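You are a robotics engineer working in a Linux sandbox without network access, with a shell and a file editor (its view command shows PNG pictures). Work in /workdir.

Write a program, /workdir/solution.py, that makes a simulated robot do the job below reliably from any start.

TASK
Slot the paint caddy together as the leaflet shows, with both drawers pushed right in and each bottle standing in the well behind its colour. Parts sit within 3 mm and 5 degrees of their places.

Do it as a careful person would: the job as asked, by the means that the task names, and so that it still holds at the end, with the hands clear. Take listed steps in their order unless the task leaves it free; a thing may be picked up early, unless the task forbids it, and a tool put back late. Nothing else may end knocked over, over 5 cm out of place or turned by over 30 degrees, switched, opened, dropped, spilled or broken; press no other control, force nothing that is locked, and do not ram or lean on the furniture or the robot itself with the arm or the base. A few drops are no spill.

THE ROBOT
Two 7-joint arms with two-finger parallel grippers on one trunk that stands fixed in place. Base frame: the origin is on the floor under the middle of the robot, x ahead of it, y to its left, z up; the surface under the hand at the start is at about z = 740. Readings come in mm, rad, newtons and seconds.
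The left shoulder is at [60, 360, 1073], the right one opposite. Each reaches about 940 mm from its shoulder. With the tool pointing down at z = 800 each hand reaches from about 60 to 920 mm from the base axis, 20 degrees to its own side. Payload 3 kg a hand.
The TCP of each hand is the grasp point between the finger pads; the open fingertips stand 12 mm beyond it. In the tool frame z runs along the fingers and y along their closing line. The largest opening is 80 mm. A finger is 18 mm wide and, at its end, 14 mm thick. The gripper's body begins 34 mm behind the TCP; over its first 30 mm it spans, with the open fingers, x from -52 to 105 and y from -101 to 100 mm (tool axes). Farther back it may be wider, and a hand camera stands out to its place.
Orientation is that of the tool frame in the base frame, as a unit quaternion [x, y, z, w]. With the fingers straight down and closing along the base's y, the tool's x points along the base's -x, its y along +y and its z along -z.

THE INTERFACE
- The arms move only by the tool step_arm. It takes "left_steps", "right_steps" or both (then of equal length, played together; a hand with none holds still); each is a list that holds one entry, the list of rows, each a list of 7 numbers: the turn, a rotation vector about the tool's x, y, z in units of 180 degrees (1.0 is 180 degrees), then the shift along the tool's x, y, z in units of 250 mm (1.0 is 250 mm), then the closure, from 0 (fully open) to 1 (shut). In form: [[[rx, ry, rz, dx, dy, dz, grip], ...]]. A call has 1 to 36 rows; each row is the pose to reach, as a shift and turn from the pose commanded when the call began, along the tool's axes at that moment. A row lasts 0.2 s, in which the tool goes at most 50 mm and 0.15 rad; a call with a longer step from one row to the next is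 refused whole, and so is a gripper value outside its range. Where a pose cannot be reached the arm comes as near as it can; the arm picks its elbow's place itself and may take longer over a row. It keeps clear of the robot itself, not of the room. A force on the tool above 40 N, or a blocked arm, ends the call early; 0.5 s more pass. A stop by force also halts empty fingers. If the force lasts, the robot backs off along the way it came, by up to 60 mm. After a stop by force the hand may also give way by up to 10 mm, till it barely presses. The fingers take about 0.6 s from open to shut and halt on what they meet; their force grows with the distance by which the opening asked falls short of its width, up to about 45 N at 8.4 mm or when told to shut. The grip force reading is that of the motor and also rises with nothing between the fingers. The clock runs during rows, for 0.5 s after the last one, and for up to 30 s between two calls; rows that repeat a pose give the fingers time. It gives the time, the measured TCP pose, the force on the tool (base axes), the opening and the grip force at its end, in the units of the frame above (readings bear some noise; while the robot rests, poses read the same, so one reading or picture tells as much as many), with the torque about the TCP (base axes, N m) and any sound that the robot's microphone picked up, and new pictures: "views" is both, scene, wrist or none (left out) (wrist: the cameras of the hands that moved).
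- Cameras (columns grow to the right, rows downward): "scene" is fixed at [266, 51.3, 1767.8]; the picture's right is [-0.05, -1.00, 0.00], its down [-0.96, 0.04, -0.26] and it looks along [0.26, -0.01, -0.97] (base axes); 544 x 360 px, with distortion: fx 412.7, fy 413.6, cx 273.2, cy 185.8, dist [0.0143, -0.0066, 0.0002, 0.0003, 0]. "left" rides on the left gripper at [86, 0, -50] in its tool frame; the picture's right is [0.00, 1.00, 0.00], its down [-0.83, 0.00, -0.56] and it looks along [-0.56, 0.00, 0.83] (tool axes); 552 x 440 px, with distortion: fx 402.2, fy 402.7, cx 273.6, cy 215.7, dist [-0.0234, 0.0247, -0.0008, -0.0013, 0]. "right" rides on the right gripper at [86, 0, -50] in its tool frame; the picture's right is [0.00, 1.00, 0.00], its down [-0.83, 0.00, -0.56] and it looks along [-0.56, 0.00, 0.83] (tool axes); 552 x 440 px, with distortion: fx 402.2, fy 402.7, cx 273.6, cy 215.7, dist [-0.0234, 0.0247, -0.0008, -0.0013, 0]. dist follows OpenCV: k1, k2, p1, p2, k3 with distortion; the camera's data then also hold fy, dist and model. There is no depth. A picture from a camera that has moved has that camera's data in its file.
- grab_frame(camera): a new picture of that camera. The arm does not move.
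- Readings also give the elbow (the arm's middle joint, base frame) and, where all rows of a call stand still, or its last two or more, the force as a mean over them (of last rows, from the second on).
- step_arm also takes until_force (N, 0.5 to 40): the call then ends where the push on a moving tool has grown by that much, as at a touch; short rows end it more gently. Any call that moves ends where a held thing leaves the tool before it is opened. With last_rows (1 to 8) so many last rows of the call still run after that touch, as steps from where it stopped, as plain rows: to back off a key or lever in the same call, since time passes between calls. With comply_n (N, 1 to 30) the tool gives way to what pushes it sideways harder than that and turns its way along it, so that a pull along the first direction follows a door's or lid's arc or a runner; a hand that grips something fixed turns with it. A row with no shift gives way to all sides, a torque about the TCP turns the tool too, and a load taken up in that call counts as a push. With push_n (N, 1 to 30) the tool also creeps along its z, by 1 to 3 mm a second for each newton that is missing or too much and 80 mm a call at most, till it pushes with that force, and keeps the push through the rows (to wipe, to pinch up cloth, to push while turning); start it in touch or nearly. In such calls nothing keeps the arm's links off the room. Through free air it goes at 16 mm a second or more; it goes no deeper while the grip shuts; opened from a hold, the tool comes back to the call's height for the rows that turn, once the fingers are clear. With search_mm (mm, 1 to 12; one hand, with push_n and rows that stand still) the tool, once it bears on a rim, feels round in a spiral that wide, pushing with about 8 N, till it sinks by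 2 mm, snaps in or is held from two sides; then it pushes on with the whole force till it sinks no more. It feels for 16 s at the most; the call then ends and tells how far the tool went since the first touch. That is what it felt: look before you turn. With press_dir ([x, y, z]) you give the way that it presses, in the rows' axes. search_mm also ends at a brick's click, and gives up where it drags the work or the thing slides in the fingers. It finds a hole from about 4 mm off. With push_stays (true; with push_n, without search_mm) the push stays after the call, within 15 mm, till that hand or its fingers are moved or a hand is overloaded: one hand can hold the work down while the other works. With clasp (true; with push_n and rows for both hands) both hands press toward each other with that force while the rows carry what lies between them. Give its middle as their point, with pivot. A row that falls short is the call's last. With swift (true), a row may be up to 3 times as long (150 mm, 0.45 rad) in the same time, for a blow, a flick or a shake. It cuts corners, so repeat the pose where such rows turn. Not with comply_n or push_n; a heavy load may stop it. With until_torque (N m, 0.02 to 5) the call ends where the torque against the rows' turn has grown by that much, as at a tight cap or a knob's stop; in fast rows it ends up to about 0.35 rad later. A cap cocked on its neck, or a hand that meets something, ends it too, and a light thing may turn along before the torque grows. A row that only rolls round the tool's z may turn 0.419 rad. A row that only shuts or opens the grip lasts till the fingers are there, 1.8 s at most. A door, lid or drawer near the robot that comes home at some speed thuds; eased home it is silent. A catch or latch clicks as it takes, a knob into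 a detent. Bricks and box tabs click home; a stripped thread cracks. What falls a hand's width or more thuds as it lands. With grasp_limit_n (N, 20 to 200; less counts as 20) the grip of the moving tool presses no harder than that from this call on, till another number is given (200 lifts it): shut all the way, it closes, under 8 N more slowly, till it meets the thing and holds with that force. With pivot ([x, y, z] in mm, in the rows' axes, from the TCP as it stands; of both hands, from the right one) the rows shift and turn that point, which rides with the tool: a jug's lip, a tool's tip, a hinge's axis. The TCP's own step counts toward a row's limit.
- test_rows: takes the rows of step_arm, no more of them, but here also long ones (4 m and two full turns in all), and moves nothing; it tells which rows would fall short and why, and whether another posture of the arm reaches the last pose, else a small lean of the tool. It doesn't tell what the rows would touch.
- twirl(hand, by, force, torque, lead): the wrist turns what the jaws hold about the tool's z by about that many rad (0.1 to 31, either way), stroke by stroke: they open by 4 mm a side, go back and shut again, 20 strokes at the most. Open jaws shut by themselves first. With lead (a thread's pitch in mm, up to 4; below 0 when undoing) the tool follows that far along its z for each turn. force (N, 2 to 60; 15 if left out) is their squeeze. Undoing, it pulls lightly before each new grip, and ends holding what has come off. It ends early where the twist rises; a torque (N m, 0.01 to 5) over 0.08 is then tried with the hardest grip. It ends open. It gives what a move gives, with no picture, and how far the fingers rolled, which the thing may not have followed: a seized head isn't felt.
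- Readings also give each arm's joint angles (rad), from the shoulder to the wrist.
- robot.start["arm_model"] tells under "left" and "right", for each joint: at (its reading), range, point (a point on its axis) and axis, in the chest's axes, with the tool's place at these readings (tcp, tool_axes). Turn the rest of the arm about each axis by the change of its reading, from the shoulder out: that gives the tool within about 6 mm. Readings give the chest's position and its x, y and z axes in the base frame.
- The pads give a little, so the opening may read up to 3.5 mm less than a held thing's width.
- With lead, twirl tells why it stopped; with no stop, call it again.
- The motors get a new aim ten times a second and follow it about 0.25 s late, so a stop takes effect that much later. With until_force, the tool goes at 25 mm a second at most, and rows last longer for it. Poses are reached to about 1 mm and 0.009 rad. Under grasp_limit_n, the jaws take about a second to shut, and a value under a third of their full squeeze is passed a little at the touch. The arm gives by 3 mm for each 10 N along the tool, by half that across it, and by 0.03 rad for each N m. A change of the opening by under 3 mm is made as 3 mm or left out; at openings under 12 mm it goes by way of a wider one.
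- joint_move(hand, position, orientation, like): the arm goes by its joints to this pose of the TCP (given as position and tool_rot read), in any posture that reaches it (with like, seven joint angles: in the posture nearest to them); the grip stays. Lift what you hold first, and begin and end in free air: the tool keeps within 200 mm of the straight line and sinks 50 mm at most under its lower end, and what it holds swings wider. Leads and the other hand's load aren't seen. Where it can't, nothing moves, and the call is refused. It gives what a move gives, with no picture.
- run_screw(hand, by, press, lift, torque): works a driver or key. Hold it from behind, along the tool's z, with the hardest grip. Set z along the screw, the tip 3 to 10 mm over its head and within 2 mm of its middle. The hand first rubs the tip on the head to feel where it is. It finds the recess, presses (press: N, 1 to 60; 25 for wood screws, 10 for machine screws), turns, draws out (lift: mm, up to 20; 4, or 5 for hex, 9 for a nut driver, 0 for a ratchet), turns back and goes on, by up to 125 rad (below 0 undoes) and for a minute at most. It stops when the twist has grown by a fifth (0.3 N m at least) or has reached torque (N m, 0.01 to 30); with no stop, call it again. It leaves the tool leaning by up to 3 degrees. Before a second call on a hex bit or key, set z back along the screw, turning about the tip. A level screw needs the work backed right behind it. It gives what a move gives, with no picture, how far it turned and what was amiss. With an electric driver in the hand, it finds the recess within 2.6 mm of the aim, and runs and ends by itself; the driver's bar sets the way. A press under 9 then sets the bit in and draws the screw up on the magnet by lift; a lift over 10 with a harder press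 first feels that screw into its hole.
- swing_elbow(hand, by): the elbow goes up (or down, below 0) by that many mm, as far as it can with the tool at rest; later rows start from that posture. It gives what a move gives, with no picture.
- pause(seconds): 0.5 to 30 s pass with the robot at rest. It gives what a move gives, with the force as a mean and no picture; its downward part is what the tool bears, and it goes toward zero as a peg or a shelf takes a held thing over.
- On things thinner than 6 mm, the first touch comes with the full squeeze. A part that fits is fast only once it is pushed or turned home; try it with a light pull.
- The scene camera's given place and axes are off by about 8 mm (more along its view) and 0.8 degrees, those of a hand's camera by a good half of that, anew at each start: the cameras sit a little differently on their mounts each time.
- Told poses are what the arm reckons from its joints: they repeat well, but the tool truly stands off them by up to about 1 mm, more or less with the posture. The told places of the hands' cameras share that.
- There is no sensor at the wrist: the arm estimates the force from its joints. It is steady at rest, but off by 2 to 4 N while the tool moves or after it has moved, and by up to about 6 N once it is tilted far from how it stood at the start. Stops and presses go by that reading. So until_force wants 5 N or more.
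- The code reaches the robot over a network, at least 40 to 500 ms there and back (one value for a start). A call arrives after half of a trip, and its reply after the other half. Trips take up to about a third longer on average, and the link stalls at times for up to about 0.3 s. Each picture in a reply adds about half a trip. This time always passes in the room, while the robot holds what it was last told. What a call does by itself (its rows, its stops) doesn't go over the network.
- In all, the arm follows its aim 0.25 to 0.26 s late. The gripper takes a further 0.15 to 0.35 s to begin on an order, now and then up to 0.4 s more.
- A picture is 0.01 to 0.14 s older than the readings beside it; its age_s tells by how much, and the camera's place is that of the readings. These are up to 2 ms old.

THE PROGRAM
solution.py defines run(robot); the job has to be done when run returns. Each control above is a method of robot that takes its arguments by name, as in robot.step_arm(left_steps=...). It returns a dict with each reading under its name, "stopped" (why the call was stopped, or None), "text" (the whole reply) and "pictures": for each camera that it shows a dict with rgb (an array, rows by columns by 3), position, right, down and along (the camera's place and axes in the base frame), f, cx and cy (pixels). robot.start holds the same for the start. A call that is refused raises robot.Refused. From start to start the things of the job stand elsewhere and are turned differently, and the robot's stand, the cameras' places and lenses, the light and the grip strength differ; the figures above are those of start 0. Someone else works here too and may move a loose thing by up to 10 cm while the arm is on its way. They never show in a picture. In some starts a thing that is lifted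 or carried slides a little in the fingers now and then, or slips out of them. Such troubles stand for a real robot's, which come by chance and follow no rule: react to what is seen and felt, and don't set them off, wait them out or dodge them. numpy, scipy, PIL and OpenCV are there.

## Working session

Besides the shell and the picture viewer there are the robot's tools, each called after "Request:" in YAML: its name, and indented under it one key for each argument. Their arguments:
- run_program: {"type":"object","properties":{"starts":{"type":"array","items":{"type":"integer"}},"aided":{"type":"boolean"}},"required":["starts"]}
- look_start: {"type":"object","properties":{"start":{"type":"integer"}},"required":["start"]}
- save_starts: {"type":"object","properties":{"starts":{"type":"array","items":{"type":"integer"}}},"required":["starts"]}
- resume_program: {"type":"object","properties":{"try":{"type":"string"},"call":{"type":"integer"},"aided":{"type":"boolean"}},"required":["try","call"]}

Start 0 reads:
t: 0.0
left_position: [477.9, 302.0, 1087.1]
left_tool_rot: [0.0, 1.0, 0.0, 0.0]
left_contact_force: [0.0, 0.0, 0.0]
left_wrist_torque: [0.0, 0.0, 0.0]
left_grip_width: 79.9
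left_finger_force: 0.0
left_joint angles: [0.058, -0.396, 0.073, 2.44, 0.031, 1.096, 0.112]
left_elbow: [14.0, 357.0, 1395.9]
right_position: [504.4, -186.4, 1026.1]
right_tool_rot: [0.001, 1.0, 0.001, 0.0]
right_contact_force: [0.0, 0.0, 0.0]
right_wrist_torque: [0.0, 0.0, 0.0]
right_grip_width: 79.9
right_finger_force: 0.0
right_joint angles: [0.269, -0.155, 0.103, 2.37, 0.021, 0.927, 0.36]
right_elbow: [89.1, -343.1, 1398.0]
chest position: [0.0, 0.0, 1073.1]
chest axes: [[1.0, 0.0, 0.0], [0.0, 1.0, 0.0], [0.0, 0.0, 1.0]]
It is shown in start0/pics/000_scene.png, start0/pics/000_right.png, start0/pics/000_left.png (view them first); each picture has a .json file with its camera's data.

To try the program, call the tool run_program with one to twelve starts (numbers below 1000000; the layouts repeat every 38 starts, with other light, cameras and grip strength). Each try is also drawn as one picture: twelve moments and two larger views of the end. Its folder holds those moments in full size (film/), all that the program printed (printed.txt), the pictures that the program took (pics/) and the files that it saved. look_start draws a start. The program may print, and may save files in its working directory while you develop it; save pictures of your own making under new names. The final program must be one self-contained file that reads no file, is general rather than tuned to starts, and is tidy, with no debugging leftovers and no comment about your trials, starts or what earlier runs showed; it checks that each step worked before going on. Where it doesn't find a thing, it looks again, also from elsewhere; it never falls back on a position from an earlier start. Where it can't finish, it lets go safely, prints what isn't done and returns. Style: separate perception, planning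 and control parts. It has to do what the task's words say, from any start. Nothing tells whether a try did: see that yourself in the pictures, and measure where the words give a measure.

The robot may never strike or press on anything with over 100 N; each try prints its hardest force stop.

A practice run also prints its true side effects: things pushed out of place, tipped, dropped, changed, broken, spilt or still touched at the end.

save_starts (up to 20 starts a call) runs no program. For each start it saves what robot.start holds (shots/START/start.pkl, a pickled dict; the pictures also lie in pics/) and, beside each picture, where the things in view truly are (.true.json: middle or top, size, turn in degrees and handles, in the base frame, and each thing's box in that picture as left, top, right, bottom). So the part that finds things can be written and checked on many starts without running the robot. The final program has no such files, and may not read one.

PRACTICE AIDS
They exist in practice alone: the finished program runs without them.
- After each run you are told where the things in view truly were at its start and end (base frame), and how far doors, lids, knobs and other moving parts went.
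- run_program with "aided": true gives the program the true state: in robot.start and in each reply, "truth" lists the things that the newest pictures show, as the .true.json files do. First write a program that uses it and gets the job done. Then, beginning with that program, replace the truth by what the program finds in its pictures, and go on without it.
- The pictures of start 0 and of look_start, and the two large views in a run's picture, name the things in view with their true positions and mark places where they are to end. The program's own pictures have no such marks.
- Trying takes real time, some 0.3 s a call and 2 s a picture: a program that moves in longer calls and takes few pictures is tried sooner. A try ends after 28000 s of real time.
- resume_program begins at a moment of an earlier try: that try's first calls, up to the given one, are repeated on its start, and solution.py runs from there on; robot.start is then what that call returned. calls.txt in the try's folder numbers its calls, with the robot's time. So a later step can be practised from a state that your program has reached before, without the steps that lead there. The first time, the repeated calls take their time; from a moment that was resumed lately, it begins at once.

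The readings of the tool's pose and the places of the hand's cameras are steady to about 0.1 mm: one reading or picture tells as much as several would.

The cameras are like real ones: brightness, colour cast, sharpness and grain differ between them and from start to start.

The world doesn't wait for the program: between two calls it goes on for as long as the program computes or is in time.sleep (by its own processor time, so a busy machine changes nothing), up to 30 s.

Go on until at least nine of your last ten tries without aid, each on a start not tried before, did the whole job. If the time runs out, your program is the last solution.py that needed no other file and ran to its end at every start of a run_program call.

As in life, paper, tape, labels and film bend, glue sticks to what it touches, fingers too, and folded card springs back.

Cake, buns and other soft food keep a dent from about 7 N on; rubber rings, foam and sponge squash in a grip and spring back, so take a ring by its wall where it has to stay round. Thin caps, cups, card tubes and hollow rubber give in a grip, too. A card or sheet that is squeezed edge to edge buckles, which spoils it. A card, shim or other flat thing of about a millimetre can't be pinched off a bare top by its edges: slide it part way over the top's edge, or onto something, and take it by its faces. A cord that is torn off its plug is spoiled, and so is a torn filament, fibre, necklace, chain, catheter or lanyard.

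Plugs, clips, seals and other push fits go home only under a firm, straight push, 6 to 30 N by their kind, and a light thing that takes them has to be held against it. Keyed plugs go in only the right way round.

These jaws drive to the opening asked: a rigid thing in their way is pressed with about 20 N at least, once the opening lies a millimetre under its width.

```bash
cd /workdir; ls -laR . | head -50; cat start0/pics/*.json; nproc; free -g; python3 -c "import cv2,scipy,numpy;print(cv2.__version__,scipy.__version__,numpy.__version__)"; pip list 2>/dev/null
```

```text
.:
total 16
drwxr-xr-x  4 agent agent 4096 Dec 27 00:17 .
drwxr-xr-x 22 root  root  4096 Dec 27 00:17 ..
drwxr-xr-x  2 agent agent 4096 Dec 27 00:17 pics
drwxr-xr-x  3 agent agent 4096 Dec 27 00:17 start0

./pics:
total 8
drwxr-xr-x 2 agent agent 4096 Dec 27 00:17 .
drwxr-xr-x 4 agent agent 4096 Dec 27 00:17 ..

./start0:
total 12
drwxr-xr-x 3 agent agent 4096 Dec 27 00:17 .
drwxr-xr-x 4 agent agent 4096 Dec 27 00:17 ..
drwxr-xr-x 2 agent agent 4096 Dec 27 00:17 pics

./start0/pics:
total 1052
drwxr-xr-x 2 agent agent   4096 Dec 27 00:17 .
drwxr-xr-x 3 agent agent   4096 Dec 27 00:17 ..
-rw-r--r-- 1 agent agent    269 Jan  1  1970 000_left.json
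-rw-r--r-- 1 agent agent 377343 Jan  1  1970 000_left.png
-rw-r--r-- 1 agent agent    275 Jan  1  1970 000_right.json
-rw-r--r-- 1 agent agent 382431 Jan  1  1970 000_right.png
-rw-r--r-- 1 agent agent    272 Jan  1  1970 000_scene.json
-rw-r--r-- 1 agent agent 289288 Jan  1  1970 000_scene.png
{"position": [392.5, 301.9, 1137.6], "right": [0.0001, 1.0, -0.0], "down": [0.8273, -0.0, 0.5617], "along": [0.5617, -0.0001, -0.8273], "f": 402.2, "cx": 273.6, "cy": 215.7, "fy": 402.7, "dist": [-0.0234, 0.0247, -0.0008, -0.0013, 0], "model": "radial", "age_s": 0.039}{"position": [418.8, -185.0, 1075.8], "right": [0.0027, 1.0, 0.0015], "down": [0.8275, -0.0031, 0.5615], "along": [0.5615, -0.0002, -0.8275], "f": 402.2, "cx": 273.6, "cy": 215.7, "fy": 402.7, "dist": [-0.0234, 0.0247, -0.0008, -0.0013, 0], "model": "radial", "age_s": 0.041}{"position": [266.0, 51.3, 1767.8], "right": [-0.0458, -0.999, 0.0], "down": [-0.9643, 0.0442, -0.261], "along": [0.2607, -0.0119, -0.9653], "f": 412.7, "cx": 273.2, "cy": 185.8, "fy": 413.6, "dist": [0.0143, -0.0066, 0.0002, 0.0003, 0], "model": "radial", "age_s": 0.077}2
               total        used        free      shared  buff/cache   available
Mem:               3           0           3           0           0           3
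Swap:              0           0           0
4.12.0 1.16.1 2.3.5
```

View /workdir/start0/pics/000_scene.png

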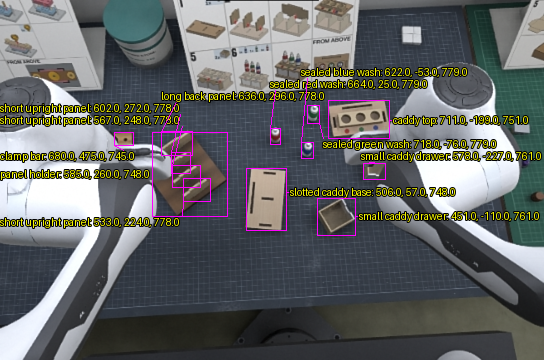

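View /workdir/start0/pics/000_right.png

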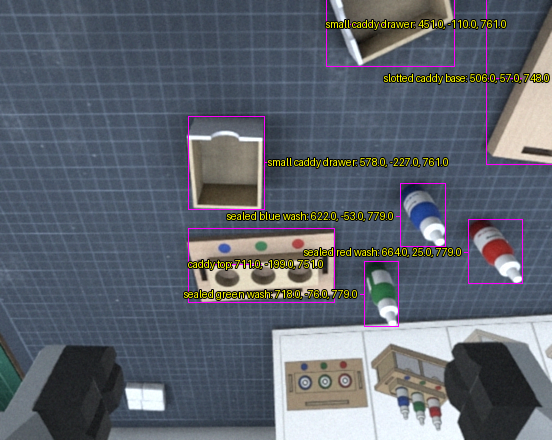

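View /workdir/start0/pics/000_left.png

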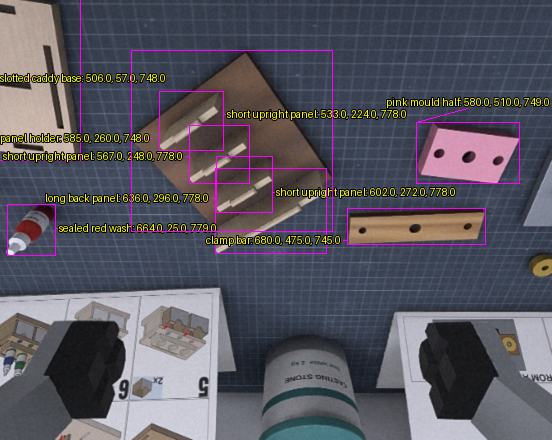

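Request:
save_starts:
  starts: [0,1,2,3,4,5,6,7,8,9,10,11,12,13,14,15,16,17,18,19]

```text
shots/0: start.pkl, pics/000_scene.true.json, pics/000_right.true.json, pics/000_left.true.json
shots/1: start.pkl, pics/000_scene.true.json, pics/000_right.true.json, pics/000_left.true.json
shots/2: start.pkl, pics/000_scene.true.json, pics/000_right.true.json, pics/000_left.true.json
shots/3: start.pkl, pics/000_scene.true.json, pics/000_right.true.json, pics/000_left.true.json
shots/4: start.pkl, pics/000_scene.true.json, pics/000_right.true.json, pics/000_left.true.json
shots/5: start.pkl, pics/000_scene.true.json, pics/000_right.true.json, pics/000_left.true.json
shots/6: start.pkl, pics/000_scene.true.json, pics/000_right.true.json, pics/000_left.true.json
shots/7: start.pkl, pics/000_scene.true.json, pics/000_right.true.json, pics/000_left.true.json
shots/8: start.pkl, pics/000_scene.true.json, pics/000_right.true.json, pics/000_left.true.json
shots/9: start.pkl, pics/000_scene.true.json, pics/000_right.true.json, pics/000_left.true.json
shots/10: start.pkl, pics/000_scene.true.json, pics/000_right.true.json, pics/000_left.true.json
shots/11: start.pkl, pics/000_scene.true.json, pics/000_right.true.json, pics/000_left.true.json
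shots/12: start.pkl, pics/000_scene.true.json, pics/000_right.true.json, pics/000_left.true.json
shots/13: start.pkl, pics/000_scene.true.json, pics/000_right.true.json, pics/000_left.true.json
shots/14: start.pkl, pics/000_scene.true.json, pics/000_right.true.json, pics/000_left.true.json
shots/15: start.pkl, pics/000_scene.true.json, pics/000_right.true.json, pics/000_left.true.json
shots/16: start.pkl, pics/000_scene.true.json, pics/000_right.true.json, pics/000_left.true.json
shots/17: start.pkl, pics/000_scene.true.json, pics/000_right.true.json, pics/000_left.true.json
shots/18: start.pkl, pics/000_scene.true.json, pics/000_right.true.json, pics/000_left.true.json
shots/19: start.pkl, pics/000_scene.true.json, pics/000_right.true.json, pics/000_left.true.json
```

```bash
cd /workdir; ls -R shots | head -40; ls pics | head; for f in shots/0/*.json shots/0/pics/*.true.json; do echo $f; cat $f; echo; done
```

```text
shots:
0
1
10
11
12
13
14
15
16
17
18
19
2
3
4
5
6
7
8
9

shots/0:
pics
start.pkl

shots/0/pics:
000_left.json
000_left.png
000_left.true.json
000_right.json
000_right.png
000_right.true.json
000_scene.json
000_scene.png
000_scene.true.json

shots/1:
pics
start.pkl
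shots/0/*.json

shots/0/pics/000_left.true.json
{"time_s": 0.0, "things": [{"name": "slotted caddy base", "centre": [506.0, 57.0, 748.0], "size": [150.0, 86.0, 16.0], "yaw": -8.0, "tilt": 0, "foot_top_z": [740.0, 756.0], "box": [-12, -8, 80, 160]}, {"name": "short upright panel", "centre": [533.0, 224.0, 778.0], "size": [66.0, 6.0, 60.0], "yaw": -55.0, "tilt": 0, "foot_top_z": [748.0, 808.0], "box": [159, 91, 223, 150]}, {"name": "short upright panel", "centre": [567.0, 248.0, 778.0], "size": [66.0, 6.0, 60.0], "yaw": -55.0, "tilt": 0, "foot_top_z": [748.0, 808.0], "box": [189, 125, 249, 183]}, {"name": "short upright panel", "centre": [602.0, 272.0, 778.0], "size": [66.0, 6.0, 60.0], "yaw": -55.0, "tilt": 0, "foot_top_z": [748.0, 808.0], "box": [216, 156, 272, 212]}, {"name": "long back panel", "centre": [636.0, 296.0, 778.0], "size": [138.0, 6.0, 60.0], "yaw": -55.0, "tilt": 0, "foot_top_z": [748.0, 808.0], "box": [215, 168, 326, 253]}, {"name": "caddy top", "centre": [711.0, -199.0, 751.0], "size": [150.0, 86.0, 23.0], "yaw": -86.0, "tilt": 0, "foot_top_z": [740.0, 763.0]}, {"name": "small caddy drawer", "centre": [451.0, -110.0, 761.0], "size": [58.0, 66.0, 42.0], "yaw": 26.0, "tilt": 0, "foot_top_z": [740.0, 782.0]}, {"name": "small caddy drawer", "centre": [578.0, -227.0, 761.0], "size": [58.0, 66.0, 42.0], "yaw": -92.0, "tilt": 0, "foot_top_z": [740.0, 782.0]}, {"name": "sealed red wash", "centre": [664.0, 25.0, 779.0], "size": [24.0, 24.0, 79.0], "yaw": -91.0, "tilt": 0, "foot_top_z": [740.0, 819.0], "box": [7, 204, 55, 255]}, {"name": "sealed green wash", "centre": [718.0, -76.0, 779.0], "size": [24.0, 24.0, 79.0], "yaw": 150.0, "tilt": 0, "foot_top_z": [740.0, 819.0]}, {"name": "sealed blue wash", "centre": [622.0, -53.0, 779.0], "size": [24.0, 24.0, 79.0], "yaw":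 -6.0, "tilt": 0, "foot_top_z": [740.0, 819.0]}, {"name": "panel holder", "centre": [585.0, 260.0, 748.0], "size": [150.0, 160.0, 16.0], "yaw": -55.0, "tilt": 0, "foot_top_z": [740.0, 756.0], "box": [131, 50, 332, 231]}, {"name": "pink mould half", "centre": [580.0, 510.0, 749.0], "size": [88.0, 54.0, 18.0], "yaw": -97.0, "tilt": 0, "foot_top_z": [740.0, 758.0], "box": [416, 122, 519, 183]}, {"name": "clamp bar", "centre": [680.0, 475.0, 745.0], "size": [160.0, 40.0, 10.0], "yaw": -87.0, "tilt": 0, "foot_top_z": [740.0, 750.0], "box": [347, 208, 485, 244]}]}
shots/0/pics/000_right.true.json
{"time_s": 0.0, "things": [{"name": "slotted caddy base", "centre": [506.0, 57.0, 748.0], "size": [150.0, 86.0, 16.0], "yaw": -8.0, "tilt": 0, "foot_top_z": [740.0, 756.0], "box": [486, -4, 557, 164]}, {"name": "short upright panel", "centre": [533.0, 224.0, 778.0], "size": [66.0, 6.0, 60.0], "yaw": -55.0, "tilt": 0, "foot_top_z": [748.0, 808.0]}, {"name": "short upright panel", "centre": [567.0, 248.0, 778.0], "size": [66.0, 6.0, 60.0], "yaw": -55.0, "tilt": 0, "foot_top_z": [748.0, 808.0]}, {"name": "short upright panel", "centre": [602.0, 272.0, 778.0], "size": [66.0, 6.0, 60.0], "yaw": -55.0, "tilt": 0, "foot_top_z": [748.0, 808.0]}, {"name": "long back panel", "centre": [636.0, 296.0, 778.0], "size": [138.0, 6.0, 60.0], "yaw": -55.0, "tilt": 0, "foot_top_z": [748.0, 808.0]}, {"name": "caddy top", "centre": [711.0, -199.0, 751.0], "size": [150.0, 86.0, 23.0], "yaw": -86.0, "tilt": 0, "foot_top_z": [740.0, 763.0], "box": [188, 228, 334, 302]}, {"name": "small caddy drawer", "centre": [451.0, -110.0, 761.0], "size": [58.0, 66.0, 42.0], "yaw": 26.0, "tilt": 0, "foot_top_z": [740.0, 782.0], "box": [326, -12, 454, 66]}, {"name": "small caddy drawer", "centre": [578.0, -227.0, 761.0], "size":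 [58.0, 66.0, 42.0], "yaw": -92.0, "tilt": 0, "foot_top_z": [740.0, 782.0], "box": [188, 116, 264, 209]}, {"name": "sealed red wash", "centre": [664.0, 25.0, 779.0], "size": [24.0, 24.0, 79.0], "yaw": -91.0, "tilt": 0, "foot_top_z": [740.0, 819.0], "box": [468, 219, 522, 283]}, {"name": "sealed green wash", "centre": [718.0, -76.0, 779.0], "size": [24.0, 24.0, 79.0], "yaw": 150.0, "tilt": 0, "foot_top_z": [740.0, 819.0], "box": [364, 261, 398, 326]}, {"name": "sealed blue wash", "centre": [622.0, -53.0, 779.0], "size": [24.0, 24.0, 79.0], "yaw": -6.0, "tilt": 0, "foot_top_z": [740.0, 819.0], "box": [400, 183, 445, 246]}, {"name": "panel holder", "centre": [585.0, 260.0, 748.0], "size": [150.0, 160.0, 16.0], "yaw": -55.0, "tilt": 0, "foot_top_z": [740.0, 756.0]}, {"name": "pink mould half", "centre": [580.0, 510.0, 749.0], "size": [88.0, 54.0, 18.0], "yaw": -97.0, "tilt": 0, "foot_top_z": [740.0, 758.0]}, {"name": "clamp bar", "centre": [680.0, 475.0, 745.0], "size": [160.0, 40.0, 10.0], "yaw": -87.0, "tilt": 0, "foot_top_z": [740.0, 750.0]}]}
shots/0/pics/000_scene.true.json
{"time_s": 0.0, "things": [{"name": "slotted caddy base", "centre": [506.0, 57.0, 748.0], "size": [150.0, 86.0, 16.0], "yaw": -8.0, "tilt": 0, "foot_top_z": [740.0, 756.0], "box": [246, 168, 286, 230]}, {"name": "short upright panel", "centre": [533.0, 224.0, 778.0], "size": [66.0, 6.0, 60.0], "yaw": -55.0, "tilt": 0, "foot_top_z": [748.0, 808.0], "box": [183, 178, 210, 201]}, {"name": "short upright panel", "centre": [567.0, 248.0, 778.0], "size": [66.0, 6.0, 60.0], "yaw": -55.0, "tilt": 0, "foot_top_z": [748.0, 808.0], "box": [172, 165, 200, 187]}, {"name": "short upright panel", "centre": [602.0, 272.0, 778.0], "size": [66.0, 6.0, 60.0], "yaw": -55.0, "tilt": 0, "foot_top_z": [748.0, 808.0], "box":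 [171, 152, 190, 173]}, {"name": "long back panel", "centre": [636.0, 296.0, 778.0], "size": [138.0, 6.0, 60.0], "yaw": -55.0, "tilt": 0, "foot_top_z": [748.0, 808.0], "box": [161, 131, 192, 155]}, {"name": "caddy top", "centre": [711.0, -199.0, 751.0], "size": [150.0, 86.0, 23.0], "yaw": -86.0, "tilt": 0, "foot_top_z": [740.0, 763.0], "box": [328, 100, 389, 138]}, {"name": "small caddy drawer", "centre": [451.0, -110.0, 761.0], "size": [58.0, 66.0, 42.0], "yaw": 26.0, "tilt": 0, "foot_top_z": [740.0, 782.0], "box": [317, 198, 355, 235]}, {"name": "small caddy drawer", "centre": [578.0, -227.0, 761.0], "size": [58.0, 66.0, 42.0], "yaw": -92.0, "tilt": 0, "foot_top_z": [740.0, 782.0], "box": [363, 163, 385, 179]}, {"name": "sealed red wash", "centre": [664.0, 25.0, 779.0], "size": [24.0, 24.0, 79.0], "yaw": -91.0, "tilt": 0, "foot_top_z": [740.0, 819.0], "box": [270, 128, 280, 144]}, {"name": "sealed green wash", "centre": [718.0, -76.0, 779.0], "size": [24.0, 24.0, 79.0], "yaw": 150.0, "tilt": 0, "foot_top_z": [740.0, 819.0], "box": [307, 105, 319, 123]}, {"name": "sealed blue wash", "centre": [622.0, -53.0, 779.0], "size": [24.0, 24.0, 79.0], "yaw": -6.0, "tilt": 0, "foot_top_z": [740.0, 819.0], "box": [301, 142, 313, 158]}, {"name": "panel holder", "centre": [585.0, 260.0, 748.0], "size": [150.0, 160.0, 16.0], "yaw": -55.0, "tilt": 0, "foot_top_z": [740.0, 756.0], "box": [152, 132, 227, 216]}, {"name": "pink mould half", "centre": [580.0, 510.0, 749.0], "size": [88.0, 54.0, 18.0], "yaw": -97.0, "tilt": 0, "foot_top_z": [740.0, 758.0]}, {"name": "clamp bar", "centre": [680.0, 475.0, 745.0], "size": [160.0, 40.0, 10.0], "yaw": -87.0, "tilt": 0, "foot_top_z": [740.0, 750.0], "box": [114, 132, 133, 145]}]}cat: 'shots/0/*.json': No such file or directory
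```

Request:
save_starts:
  starts: [20,21,22,23,24,25,26,27,28,29,30,31,32,33,34,35,36,37]

```text
shots/20: start.pkl, pics/000_scene.true.json, pics/000_right.true.json, pics/000_left.true.json
shots/21: start.pkl, pics/000_scene.true.json, pics/000_right.true.json, pics/000_left.true.json
shots/22: start.pkl, pics/000_scene.true.json, pics/000_right.true.json, pics/000_left.true.json
shots/23: start.pkl, pics/000_scene.true.json, pics/000_right.true.json, pics/000_left.true.json
shots/24: start.pkl, pics/000_scene.true.json, pics/000_right.true.json, pics/000_left.true.json
shots/25: start.pkl, pics/000_scene.true.json, pics/000_right.true.json, pics/000_left.true.json
shots/26: start.pkl, pics/000_scene.true.json, pics/000_right.true.json, pics/000_left.true.json
shots/27: start.pkl, pics/000_scene.true.json, pics/000_right.true.json, pics/000_left.true.json
shots/28: start.pkl, pics/000_scene.true.json, pics/000_right.true.json, pics/000_left.true.json
shots/29: start.pkl, pics/000_scene.true.json, pics/000_right.true.json, pics/000_left.true.json
shots/30: start.pkl, pics/000_scene.true.json, pics/000_right.true.json, pics/000_left.true.json
shots/31: start.pkl, pics/000_scene.true.json, pics/000_right.true.json, pics/000_left.true.json
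shots/32: start.pkl, pics/000_scene.true.json, pics/000_right.true.json, pics/000_left.true.json
shots/33: start.pkl, pics/000_scene.true.json, pics/000_right.true.json, pics/000_left.true.json
shots/34: start.pkl, pics/000_scene.true.json, pics/000_right.true.json, pics/000_left.true.json
shots/35: start.pkl, pics/000_scene.true.json, pics/000_right.true.json, pics/000_left.true.json
shots/36: start.pkl, pics/000_scene.true.json, pics/000_right.true.json, pics/000_left.true.json
shots/37: start.pkl, pics/000_scene.true.json, pics/000_right.true.json, pics/000_left.true.json
```

```bash
cd /workdir; mkdir -p tmp; python3 -c "
import pickle,cv2,numpy as np
s=pickle.load(open('shots/0/start.pkl','rb'))
for k,v in s.items():
    if k=='pictures':
        for kk,vv in v.items(): print(kk,{a:(b if a!='rgb' else b.shape) for a,b in vv.items()})
    else: print(k,':',v)
ims=[cv2.imread(f'shots/{i}/pics/000_scene.png') for i in range(12)]
cv2.imwrite('tmp/m0.png',np.vstack([np.hstack(ims[i*3:i*3+3]) for i in range(4)]))
"
```

```text
stopped : None
text : t: 0.0
left_position: [477.9, 302.0, 1087.1]
left_tool_rot: [0.0, 1.0, 0.0, 0.0]
left_contact_force: [0.0, 0.0, 0.0]
left_wrist_torque: [0.0, 0.0, 0.0]
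left_grip_width: 79.9
left_finger_force: 0.0
left_joint angles: [0.058, -0.396, 0.073, 2.44, 0.031, 1.096, 0.112]
left_elbow: [14.0, 357.0, 1395.9]
right_position: [504.4, -186.4, 1026.1]
right_tool_rot: [0.001, 1.0, 0.001, 0.0]
right_contact_force: [0.0, 0.0, 0.0]
right_wrist_torque: [0.0, 0.0, 0.0]
right_grip_width: 79.9
right_finger_force: 0.0
right_joint angles: [0.269, -0.155, 0.103, 2.37, 0.021, 0.927, 0.36]
right_elbow: [89.1, -343.1, 1398.0]
chest position: [0.0, 0.0, 1073.1]
chest axes: [[1.0, 0.0, 0.0], [0.0, 1.0, 0.0], [0.0, 0.0, 1.0]]
t : 0.0
left_position : [477.9, 302.0, 1087.1]
left_tool_rot : [0.0, 1.0, 0.0, 0.0]
left_contact_force : [0.0, 0.0, 0.0]
left_wrist_torque : [0.0, 0.0, 0.0]
left_grip_width : 79.9
left_finger_force : 0.0
left_joint angles : [0.058, -0.396, 0.073, 2.44, 0.031, 1.096, 0.112]
left_elbow : [14.0, 357.0, 1395.9]
right_position : [504.4, -186.4, 1026.1]
right_tool_rot : [0.001, 1.0, 0.001, 0.0]
right_contact_force : [0.0, 0.0, 0.0]
right_wrist_torque : [0.0, 0.0, 0.0]
right_grip_width : 79.9
right_finger_force : 0.0
right_joint angles : [0.269, -0.155, 0.103, 2.37, 0.021, 0.927, 0.36]
right_elbow : [89.1, -343.1, 1398.0]
chest position : [0.0, 0.0, 1073.1]
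chest axes : [[1.0, 0.0, 0.0], [0.0, 1.0, 0.0], [0.0, 0.0, 1.0]]
scene {'position': array([ 266. ,   51.3, 1767.8]), 'right': array([-0.0458, -0.999 ,  0.    ]), 'down': array([-0.9643,  0.0442, -0.261 ]), 'along': array([ 0.2607, -0.0119, -0.9653]), 'f': 412.7, 'cx': 273.2, 'cy': 185.8, 'fy': 413.6, 'dist': array([ 0.0143, -0.0066,  0.0002,  0.0003,  0.    ]), 'model': 'radial', 'age_s': 0.077, 'rgb': (360, 544, 3)}
right {'position': array([ 418.8, -185. , 1075.8]), 'right': array([0.0027, 1.    , 0.0015]), 'down': array([ 0.8275, -0.0031,  0.5615]), 'along': array([ 5.615e-01, -2.000e-04, -8.275e-01]), 'f': 402.2, 'cx': 273.6, 'cy': 215.7, 'fy': 402.7, 'dist': array([-0.0234,  0.0247, -0.0008, -0.0013,  0.    ]), 'model': 'radial', 'age_s': 0.041, 'rgb': (440, 552, 3)}
left {'position': array([ 392.5,  301.9, 1137.6]), 'right': array([ 1.e-04,  1.e+00, -0.e+00]), 'down': array([ 0.8273, -0.    ,  0.5617]), 'along': array([ 5.617e-01, -1.000e-04, -8.273e-01]), 'f': 402.2, 'cx': 273.6, 'cy': 215.7, 'fy': 402.7, 'dist': array([-0.0234,  0.0247, -0.0008, -0.0013,  0.    ]), 'model': 'radial', 'age_s': 0.039, 'rgb': (440, 552, 3)}
arm_model : {'left': {'at': [0.05777, -0.39549, 0.074, 2.44049, 0.03211, 1.09659, 0.11153], 'range': [[-2.86234, 2.86234], [-1.72788, 1.72788], [-2.86234, 2.86234], [0.10472, 3.03687], [-2.86234, 2.86234], [-0.57596, 3.12414], [-3.64774, 2.07694]], 'point': [[60.0, 360.0, 0.0], [60.0, 360.0, 0.0], [-61.6, 367.0, 291.6], [13.9, 356.6, 323.3], [390.5, 311.8, 221.1], [390.5, 311.8, 221.1], [477.8, 302.0, 114.0]], 'axis': [[0.0, 0.0, -1.0], [0.0577, 0.9983, 0.0], [0.3847, -0.0222, -0.9228], [0.1256, 0.9917, 0.0285], [-0.8838, 0.0988, 0.4572], [0.111, 0.9938, -0.0001], [0.0007, 0.0, 1.0]], 'slides': [False, False, False, False, False, False, False], 'tcp':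 [477.8, 302.0, 14.0], 'tool_axes': [[-1.0, -0.0002, 0.0007], [-0.0002, 1.0, 0.0], [-0.0007, 0.0, -1.0]]}, 'right': {'at': [0.26791, -0.15551, 0.10245, 2.36981, 0.02147, 0.92694, 0.35884], 'range': [[-2.86234, 2.86234], [-1.72788, 1.72788], [-2.86234, 2.86234], [0.10472, 3.03687], [-2.86234, 2.86234], [-0.57596, 3.12414], [-3.64774, 2.07694]], 'point': [[60.0, -360.0, 0.0], [60.0, -360.0, 0.0], [12.8, -373.0, 312.2], [88.8, -343.4, 324.9], [422.2, -217.1, 160.2], [422.2, -217.1, 160.2], [504.6, -186.3, 53.2]], 'axis': [[0.0, 0.0, 1.0], [-0.2648, 0.9643, 0.0], [-0.1493, -0.041, 0.9879], [-0.3608, 0.9325, -0.0158], [0.7491, 0.2797, -0.6006], [-0.3488, 0.9372, 0.0014], [-0.0008, 0.0011, -1.0]], 'slides': [False, False, False, False, False, False, False], 'tcp': [504.6, -186.2, -46.8], 'tool_axes': [[-1.0, 0.0026, 0.0008], [0.0026, 1.0, 0.0011], [-0.0008, 0.0011, -1.0]]}}
```

View /workdir/tmp/m0.png

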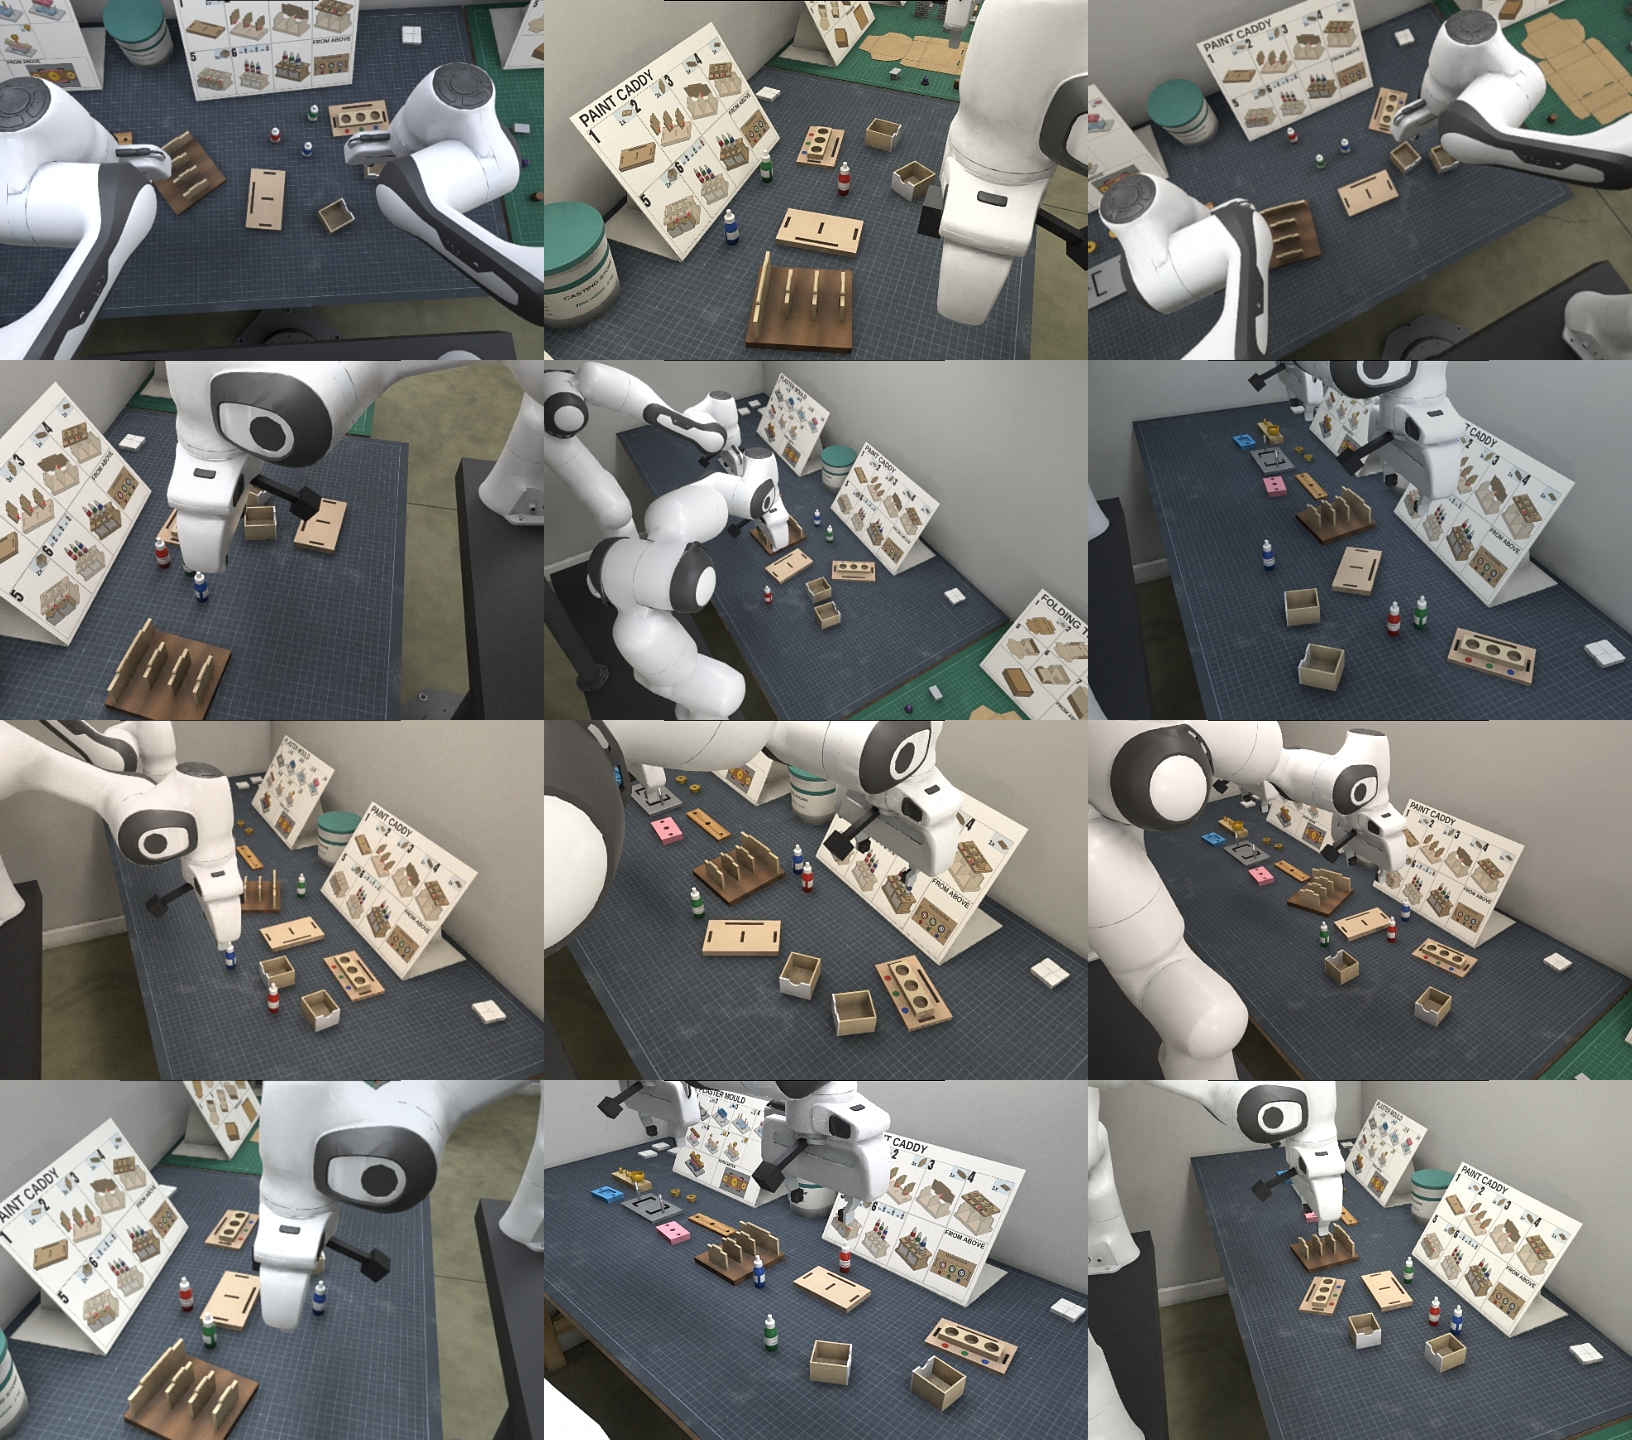

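```bash
cd /workdir; cat > tmp/lay.py <<'E'
import json,pickle,numpy as np
for i in range(38):
    th={}
    allt=[]
    for c in ['scene','left','right']:
        for t in json.load(open(f'shots/{i}/pics/000_{c}.true.json'))['things']:
            k=(t['name'],tuple(t['centre']))
            if k not in th: th[k]=t
    s=pickle.load(open(f'shots/{i}/start.pkl','rb'))
    def f(n): return ' '.join('(%d,%d,%d)'%(t['centre'][0],t['centre'][1],t['yaw']) for k,t in th.items() if n in k[0])
    def g(n): return ' '.join('(%d,%d)'%(t['centre'][0],t['centre'][1]) for k,t in th.items() if n in k[0])
    z=[t['foot_top_z'][0] for k,t in th.items() if 'base' in k[0]]
    print(i,'z',z[0],'B',f('caddy base'),'H',f('holder'),'T',f('caddy top'),'D',f('drawer'),'w',g('wash'), 'chest',s['chest position'][2])
E
python3 tmp/lay.py; python3 - <<'E'
import json,collections,pickle
d=collections.defaultdict(set)
for i in range(38):
  for c in ['scene','left','right']:
    for t in json.load(open(f'/workdir/shots/{i}/pics/000_{c}.true.json'))['things']:
        d[t['name']].add(tuple(t['size']))
for k,v in d.items(): print(k,v)
for i in range(0,38,3):
    s=pickle.load(open(f'/workdir/shots/{i}/start.pkl','rb'))
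    p=s['pictures']
    print(i,s['left_position'],s['right_position'],p['left']['rgb'].shape,p['left']['f'],p['right']['f'],p['scene']['rgb'].shape, s['arm_model']['left']['point'][0], s['chest position'])
E
```

```text
0 z 740.0 B (506,57,-8) H (585,260,-55) T (711,-199,-86) D (451,-110,26) (578,-227,-92) w (664,25) (718,-76) (622,-53) chest 1073.1
1 z 740.0 B (729,25,8) H (696,195,-72) T (828,-244,99) D (597,-176,149) (701,-322,-96) w (728,-110) (894,-88) (875,101) chest 1073.0
2 z 740.0 B (622,-8,-94) H (620,242,-101) T (831,-189,-43) D (664,-152,-80) (612,-252,-94) w (874,111) (761,73) (772,-11) chest 1072.8
3 z 740.0 B (478,-174,-94) H (673,241,-95) T (767,-128,-95) D (606,-136,-75) (646,-236,-110) w (774,2) (716,10) (673,66) chest 1073.1
4 z 740.0 B (539,87,10) H (579,249,-86) T (723,-49,146) D (565,-71,-94) (535,-175,82) w (405,-14) (733,125) (739,226) chest 1073.0
5 z 740.0 B (634,-100,-127) H (670,118,-83) T (756,-434,-47) D (472,-178,-105) (451,-340,-129) w (617,-301) (673,-308) (455,-1) chest 1073.1
6 z 740.0 B (802,-62,-179) H (764,143,-111) T (880,-257,-91) D (705,-202,-90) (750,-344,4) w (663,-288) (902,105) (616,-119) chest 1073.2
7 z 740.0 B (533,19,-38) H (636,201,-86) T (710,-285,-111) D (560,-139,-56) (583,-262,-120) w (733,63) (497,139) (755,128) chest 1073.0
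8 z 740.0 B (669,-67,-10) H (660,129,-67) T (739,-317,-77) D (496,-185,180) (573,-428,-76) w (686,-167) (530,-66) (784,-121) chest 1073.0
9 z 740.0 B (693,59,88) H (687,309,-103) T (767,-189,-94) D (568,-93,-76) (628,-230,-89) w (778,96) (702,179) (522,48) chest 1072.9
10 z 740.0 B (723,-113,-88) H (669,134,-90) T (766,-425,-82) D (539,-273,33) (624,-436,173) w (807,-80) (508,-151) (630,20) chest 1073.0
11 z 740.0 B (731,-90,-92) H (638,151,-85) T (571,-47,58) D (611,-236,-4) (749,-367,-82) w (787,-249) (809,-65) (819,-296) chest 1073.1
12 z 740.0 B (709,-35,-125) H (651,192,-91) T (757,-300,84) D (657,-173,89) (476,-287,-108) w (451,-13) (811,249) (656,84) chest 1072.9
13 z 740.0 B (687,65,-167) H (711,264,-106) T (756,-121,-84) D (620,-104,18) (526,-240,37) w (474,20) (570,118) (521,-67) chest 1072.8
14 z 740.0 B (566,-78,74) H (664,150,-95) T (696,-303,5) D (567,-226,86) (435,-271,29) w (702,-164) (708,-63) (776,22) chest 1072.9
15 z 740.0 B (809,132,-61) H (748,319,-88) T (912,-239,-47) D (719,-68,171) (607,-186,-78) w (797,-113) (670,31) (847,-1) chest 1073.0
16 z 740.0 B (667,-29,16) H (645,224,-75) T (816,-339,-35) D (581,-157,86) (571,-313,-110) w (780,-145) (792,-28) (724,-148) chest 1073.0
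17 z 740.0 B (655,-26,-115) H (649,201,-64) T (713,-205,92) D (561,-177,-17) (603,-269,-78) w (465,-289) (422,134) (466,-153) chest 1072.8
18 z 740.0 B (622,-44,-3) H (667,211,-99) T (770,-317,2) D (605,-175,11) (591,-270,-70) w (801,-73) (816,54) (743,-93) chest 1072.9
19 z 740.0 B (700,-13,-120) H (615,222,-95) T (739,-313,102) D (548,-186,-168) (565,-279,-70) w (748,124) (577,-67) (800,-138) chest 1073.1
20 z 740.0 B (716,-43,83) H (681,131,-91) T (778,-334,80) D (507,-169,-158) (707,-183,-102) w (567,-58) (818,229) (521,8) chest 1073.2
21 z 740.0 B (586,3,31) H (614,219,-111) T (774,-256,-100) D (518,-175,-83) (655,-159,16) w (746,-127) (835,8) (832,-58) chest 1073.1
22 z 740.0 B (753,-116,-157) H (747,128,-74) T (791,-335,-100) D (669,-251,-82) (539,-326,-95) w (456,-178) (585,2) (856,-219) chest 1073.0
23 z 740.0 B (700,-83,-92) H (623,124,-56) T (785,-310,90) D (549,-218,-127) (644,-338,-141) w (845,-143) (609,-17) (643,-213) chest 1073.0
24 z 740.0 B (542,-57,-17) H (617,139,-53) T (760,-162,-85) D (575,-199,-95) (584,-294,41) w (725,-287) (794,65) (704,-32) chest 1072.9
25 z 740.0 B (659,57,-19) H (692,226,-79) T (749,-196,161) D (567,-114,158) (716,-345,-126) w (784,-60) (847,137) (557,167) chest 1072.9
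26 z 740.0 B (656,112,-76) H (598,302,-93) T (734,-150,-95) D (514,-28,-93) (605,-206,119) w (443,57) (764,141) (534,62) chest 1073.1
27 z 740.0 B (514,60,180) H (616,255,-100) T (724,-234,75) D (708,25,-121) (577,-150,-106) w (652,96) (784,181) (475,209) chest 1073.2
28 z 740.0 B (577,23,119) H (770,143,-90) T (761,-49,68) D (566,-163,87) (720,-199,-90) w (778,-326) (560,182) (615,-307) chest 1073.0
29 z 740.0 B (623,95,98) H (619,311,-67) T (745,-123,83) D (589,-70,-106) (483,-141,16) w (478,-26) (478,58) (774,294) chest 1072.9
30 z 740.0 B (698,-124,18) H (583,133,-125) T (738,-295,115) D (558,-223,158) (588,-362,-155) w (565,-107) (506,-93) (784,9) chest 1073.0
31 z 740.0 B (549,-7,-142) H (684,226,-104) T (775,11,103) D (683,-126,-172) (622,-274,64) w (665,-32) (816,167) (496,113) chest 1073.2
32 z 740.0 B (755,-87,-14) H (595,148,-70) T (421,-228,94) D (771,-283,134) (607,-263,-86) w (740,43) (572,-70) (936,-319) chest 1072.8
33 z 740.0 B (735,-76,-92) H (726,171,-58) T (820,-302,-93) D (711,-210,71) (722,-385,87) w (834,-148) (706,-307) (572,-54) chest 1072.9
34 z 740.0 B (568,-42,-13) H (563,190,-106) T (768,-244,-93) D (504,-183,-67) (627,-273,36) w (779,17) (703,199) (643,65) chest 1073.0
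35 z 740.0 B (774,-47,-66) H (777,156,-72) T (891,-233,-76) D (651,-201,-78) (718,-328,-11) w (654,-39) (616,-133) (629,14) chest 1072.9
36 z 740.0 B (677,24,178) H (619,242,-98) T (776,-206,-71) D (638,-136,39) (564,-258,-87) w (736,-54) (716,109) (539,-37) chest 1073.0
37 z 740.0 B (741,-104,-79) H (558,107,-79) T (725,-293,92) D (479,-255,-72) (588,-321,90) w (464,-161) (537,-79) (553,-209) chest 1073.0
slotted caddy base {(150.0, 86.0, 16.0)}
short upright panel {(66.0, 6.0, 60.0)}
long back panel {(138.0, 6.0, 60.0)}
caddy top {(150.0, 86.0, 23.0)}
small caddy drawer {(58.0, 66.0, 42.0)}
sealed red wash {(24.0, 24.0, 79.0)}
sealed green wash {(24.0, 24.0, 79.0)}
sealed blue wash {(24.0, 24.0, 79.0)}
panel holder {(150.0, 160.0, 16.0)}
pink mould half {(88.0, 54.0, 18.0)}
clamp bar {(160.0, 40.0, 10.0)}
sealed casting stone tub {(146.0, 146.0, 147.0)}
paint caddy leaflet {(420.0, 193.0, 265.0)}
brass thumb nut {(30.0, 30.0, 15.0)}
figurine {(23.0, 23.0, 26.0)}
mould clamp base {(170.0, 100.0, 68.0)}
0 [477.9, 302.0, 1087.1] [504.4, -186.4, 1026.1] (440, 552, 3) 402.2 402.2 (360, 544, 3) [60.0, 360.0, 0.0] [0.0, 0.0, 1073.1]
3 [567.3, 186.4, 1063.6] [584.3, -234.8, 988.7] (440, 552, 3) 402.2 402.2 (360, 544, 3) [60.0, 360.0, 0.0] [0.1, 0.0, 1073.1]
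6 [556.6, 223.0, 984.5] [540.1, -322.8, 1034.8] (440, 552, 3) 402.2 402.2 (360, 544, 3) [60.0, 360.0, 0.0] [-0.1, -0.2, 1073.2]
9 [530.3, 294.5, 993.8] [656.6, -214.8, 1046.3] (440, 552, 3) 402.2 402.2 (360, 544, 3) [60.0, 360.0, 0.0] [-0.2, -0.1, 1072.9]
12 [592.2, 322.9, 1037.9] [517.9, -174.6, 1084.8] (440, 552, 3) 402.2 402.2 (360, 544, 3) [60.0, 360.0, 0.0] [-0.0, -0.0, 1072.9]
15 [540.6, 338.8, 1066.7] [500.6, -123.4, 1015.0] (440, 552, 3) 402.2 402.2 (360, 544, 3) [60.0, 360.0, 0.0] [-0.1, -0.0, 1073.0]
18 [632.2, 278.1, 1029.1] [570.4, -288.6, 988.8] (440, 552, 3) 402.2 402.2 (360, 544, 3) [60.0, 360.0, 0.0] [-0.1, -0.1, 1072.9]
21 [622.9, 275.4, 1016.2] [526.4, -193.7, 1066.7] (440, 552, 3) 402.2 402.2 (360, 544, 3) [60.0, 360.0, 0.0] [-0.1, 0.0, 1073.1]
24 [512.7, 191.3, 1066.3] [605.9, -288.9, 991.1] (440, 552, 3) 402.2 402.2 (360, 544, 3) [60.0, 360.0, 0.0] [-0.2, -0.2, 1072.9]
27 [510.3, 314.7, 1079.6] [408.4, -41.8, 1067.4] (440, 552, 3) 402.2 402.2 (360, 544, 3) [60.0, 360.0, 0.0] [0.1, 0.0, 1073.2]
30 [609.8, 198.5, 1048.5] [558.7, -309.7, 1037.8] (440, 552, 3) 402.2 402.2 (360, 544, 3) [60.0, 360.0, 0.0] [0.0, -0.1, 1073.0]
33 [530.9, 148.6, 984.1] [539.0, -255.6, 1018.5] (440, 552, 3) 402.2 402.2 (360, 544, 3) [60.0, 360.0, 0.0] [0.2, 0.1, 1072.9]
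36 [567.9, 240.4, 1046.5] [487.5, -213.2, 1084.1] (440, 552, 3) 402.2 402.2 (360, 544, 3) [60.0, 360.0, 0.0] [-0.0, 0.0, 1073.0]
```

Request:
look_start:
  start: 1

```text
t: 0.0
left_position: [480.2, 281.6, 1026.0]
left_tool_rot: [-0.001, 1.0, 0.0, 0.0]
left_contact_force: [0.0, 0.0, 0.0]
left_wrist_torque: [0.0, 0.0, 0.0]
left_grip_width: 80.0
left_finger_force: 0.2
left_joint angles: [0.073, -0.307, 0.11, 2.525, 0.04, 0.922, 0.155]
left_elbow: [42.1, 352.1, 1399.0]
right_position: [569.7, -229.9, 1069.8]
right_tool_rot: [-0.001, 1.0, 0.0, 0.0]
right_contact_force: [0.0, 0.0, 0.0]
right_wrist_torque: [0.0, 0.0, 0.0]
right_grip_width: 80.0
right_finger_force: 0.0
right_joint angles: [0.162, -0.063, 0.086, 2.147, 0.005, 1.058, 0.244]
right_elbow: [120.0, -343.1, 1394.1]
chest position: [-0.0, 0.2, 1073.0]
chest axes: [[1.0, 0.0004, 0.0], [-0.0004, 1.0, 0.0], [0.0, 0.0, 1.0]]
pictures: runs/003_start1/pics/000_scene.png, runs/003_start1/pics/000_right.png, runs/003_start1/pics/000_left.png
```

```bash
cd /workdir; python3 -c "
import cv2,numpy as np
ims=[cv2.resize(cv2.imread(f'runs/003_start1/pics/000_{c}.png'),None,fx=2,fy=2,interpolation=cv2.INTER_CUBIC) for c in ['scene','right','left']]
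cv2.imwrite('tmp/a.png',ims[0]); cv2.imwrite('tmp/b.png',np.hstack(ims[1:]))
ims=[cv2.imread(f'shots/{i}/pics/000_{c}.png') for i in range(1,7) for c in ['right','left']]
cv2.imwrite('tmp/m0.png',np.vstack([np.hstack(ims[i*4:i*4+4]) for i in range(3)]))
"
```

```text
(no output)
```

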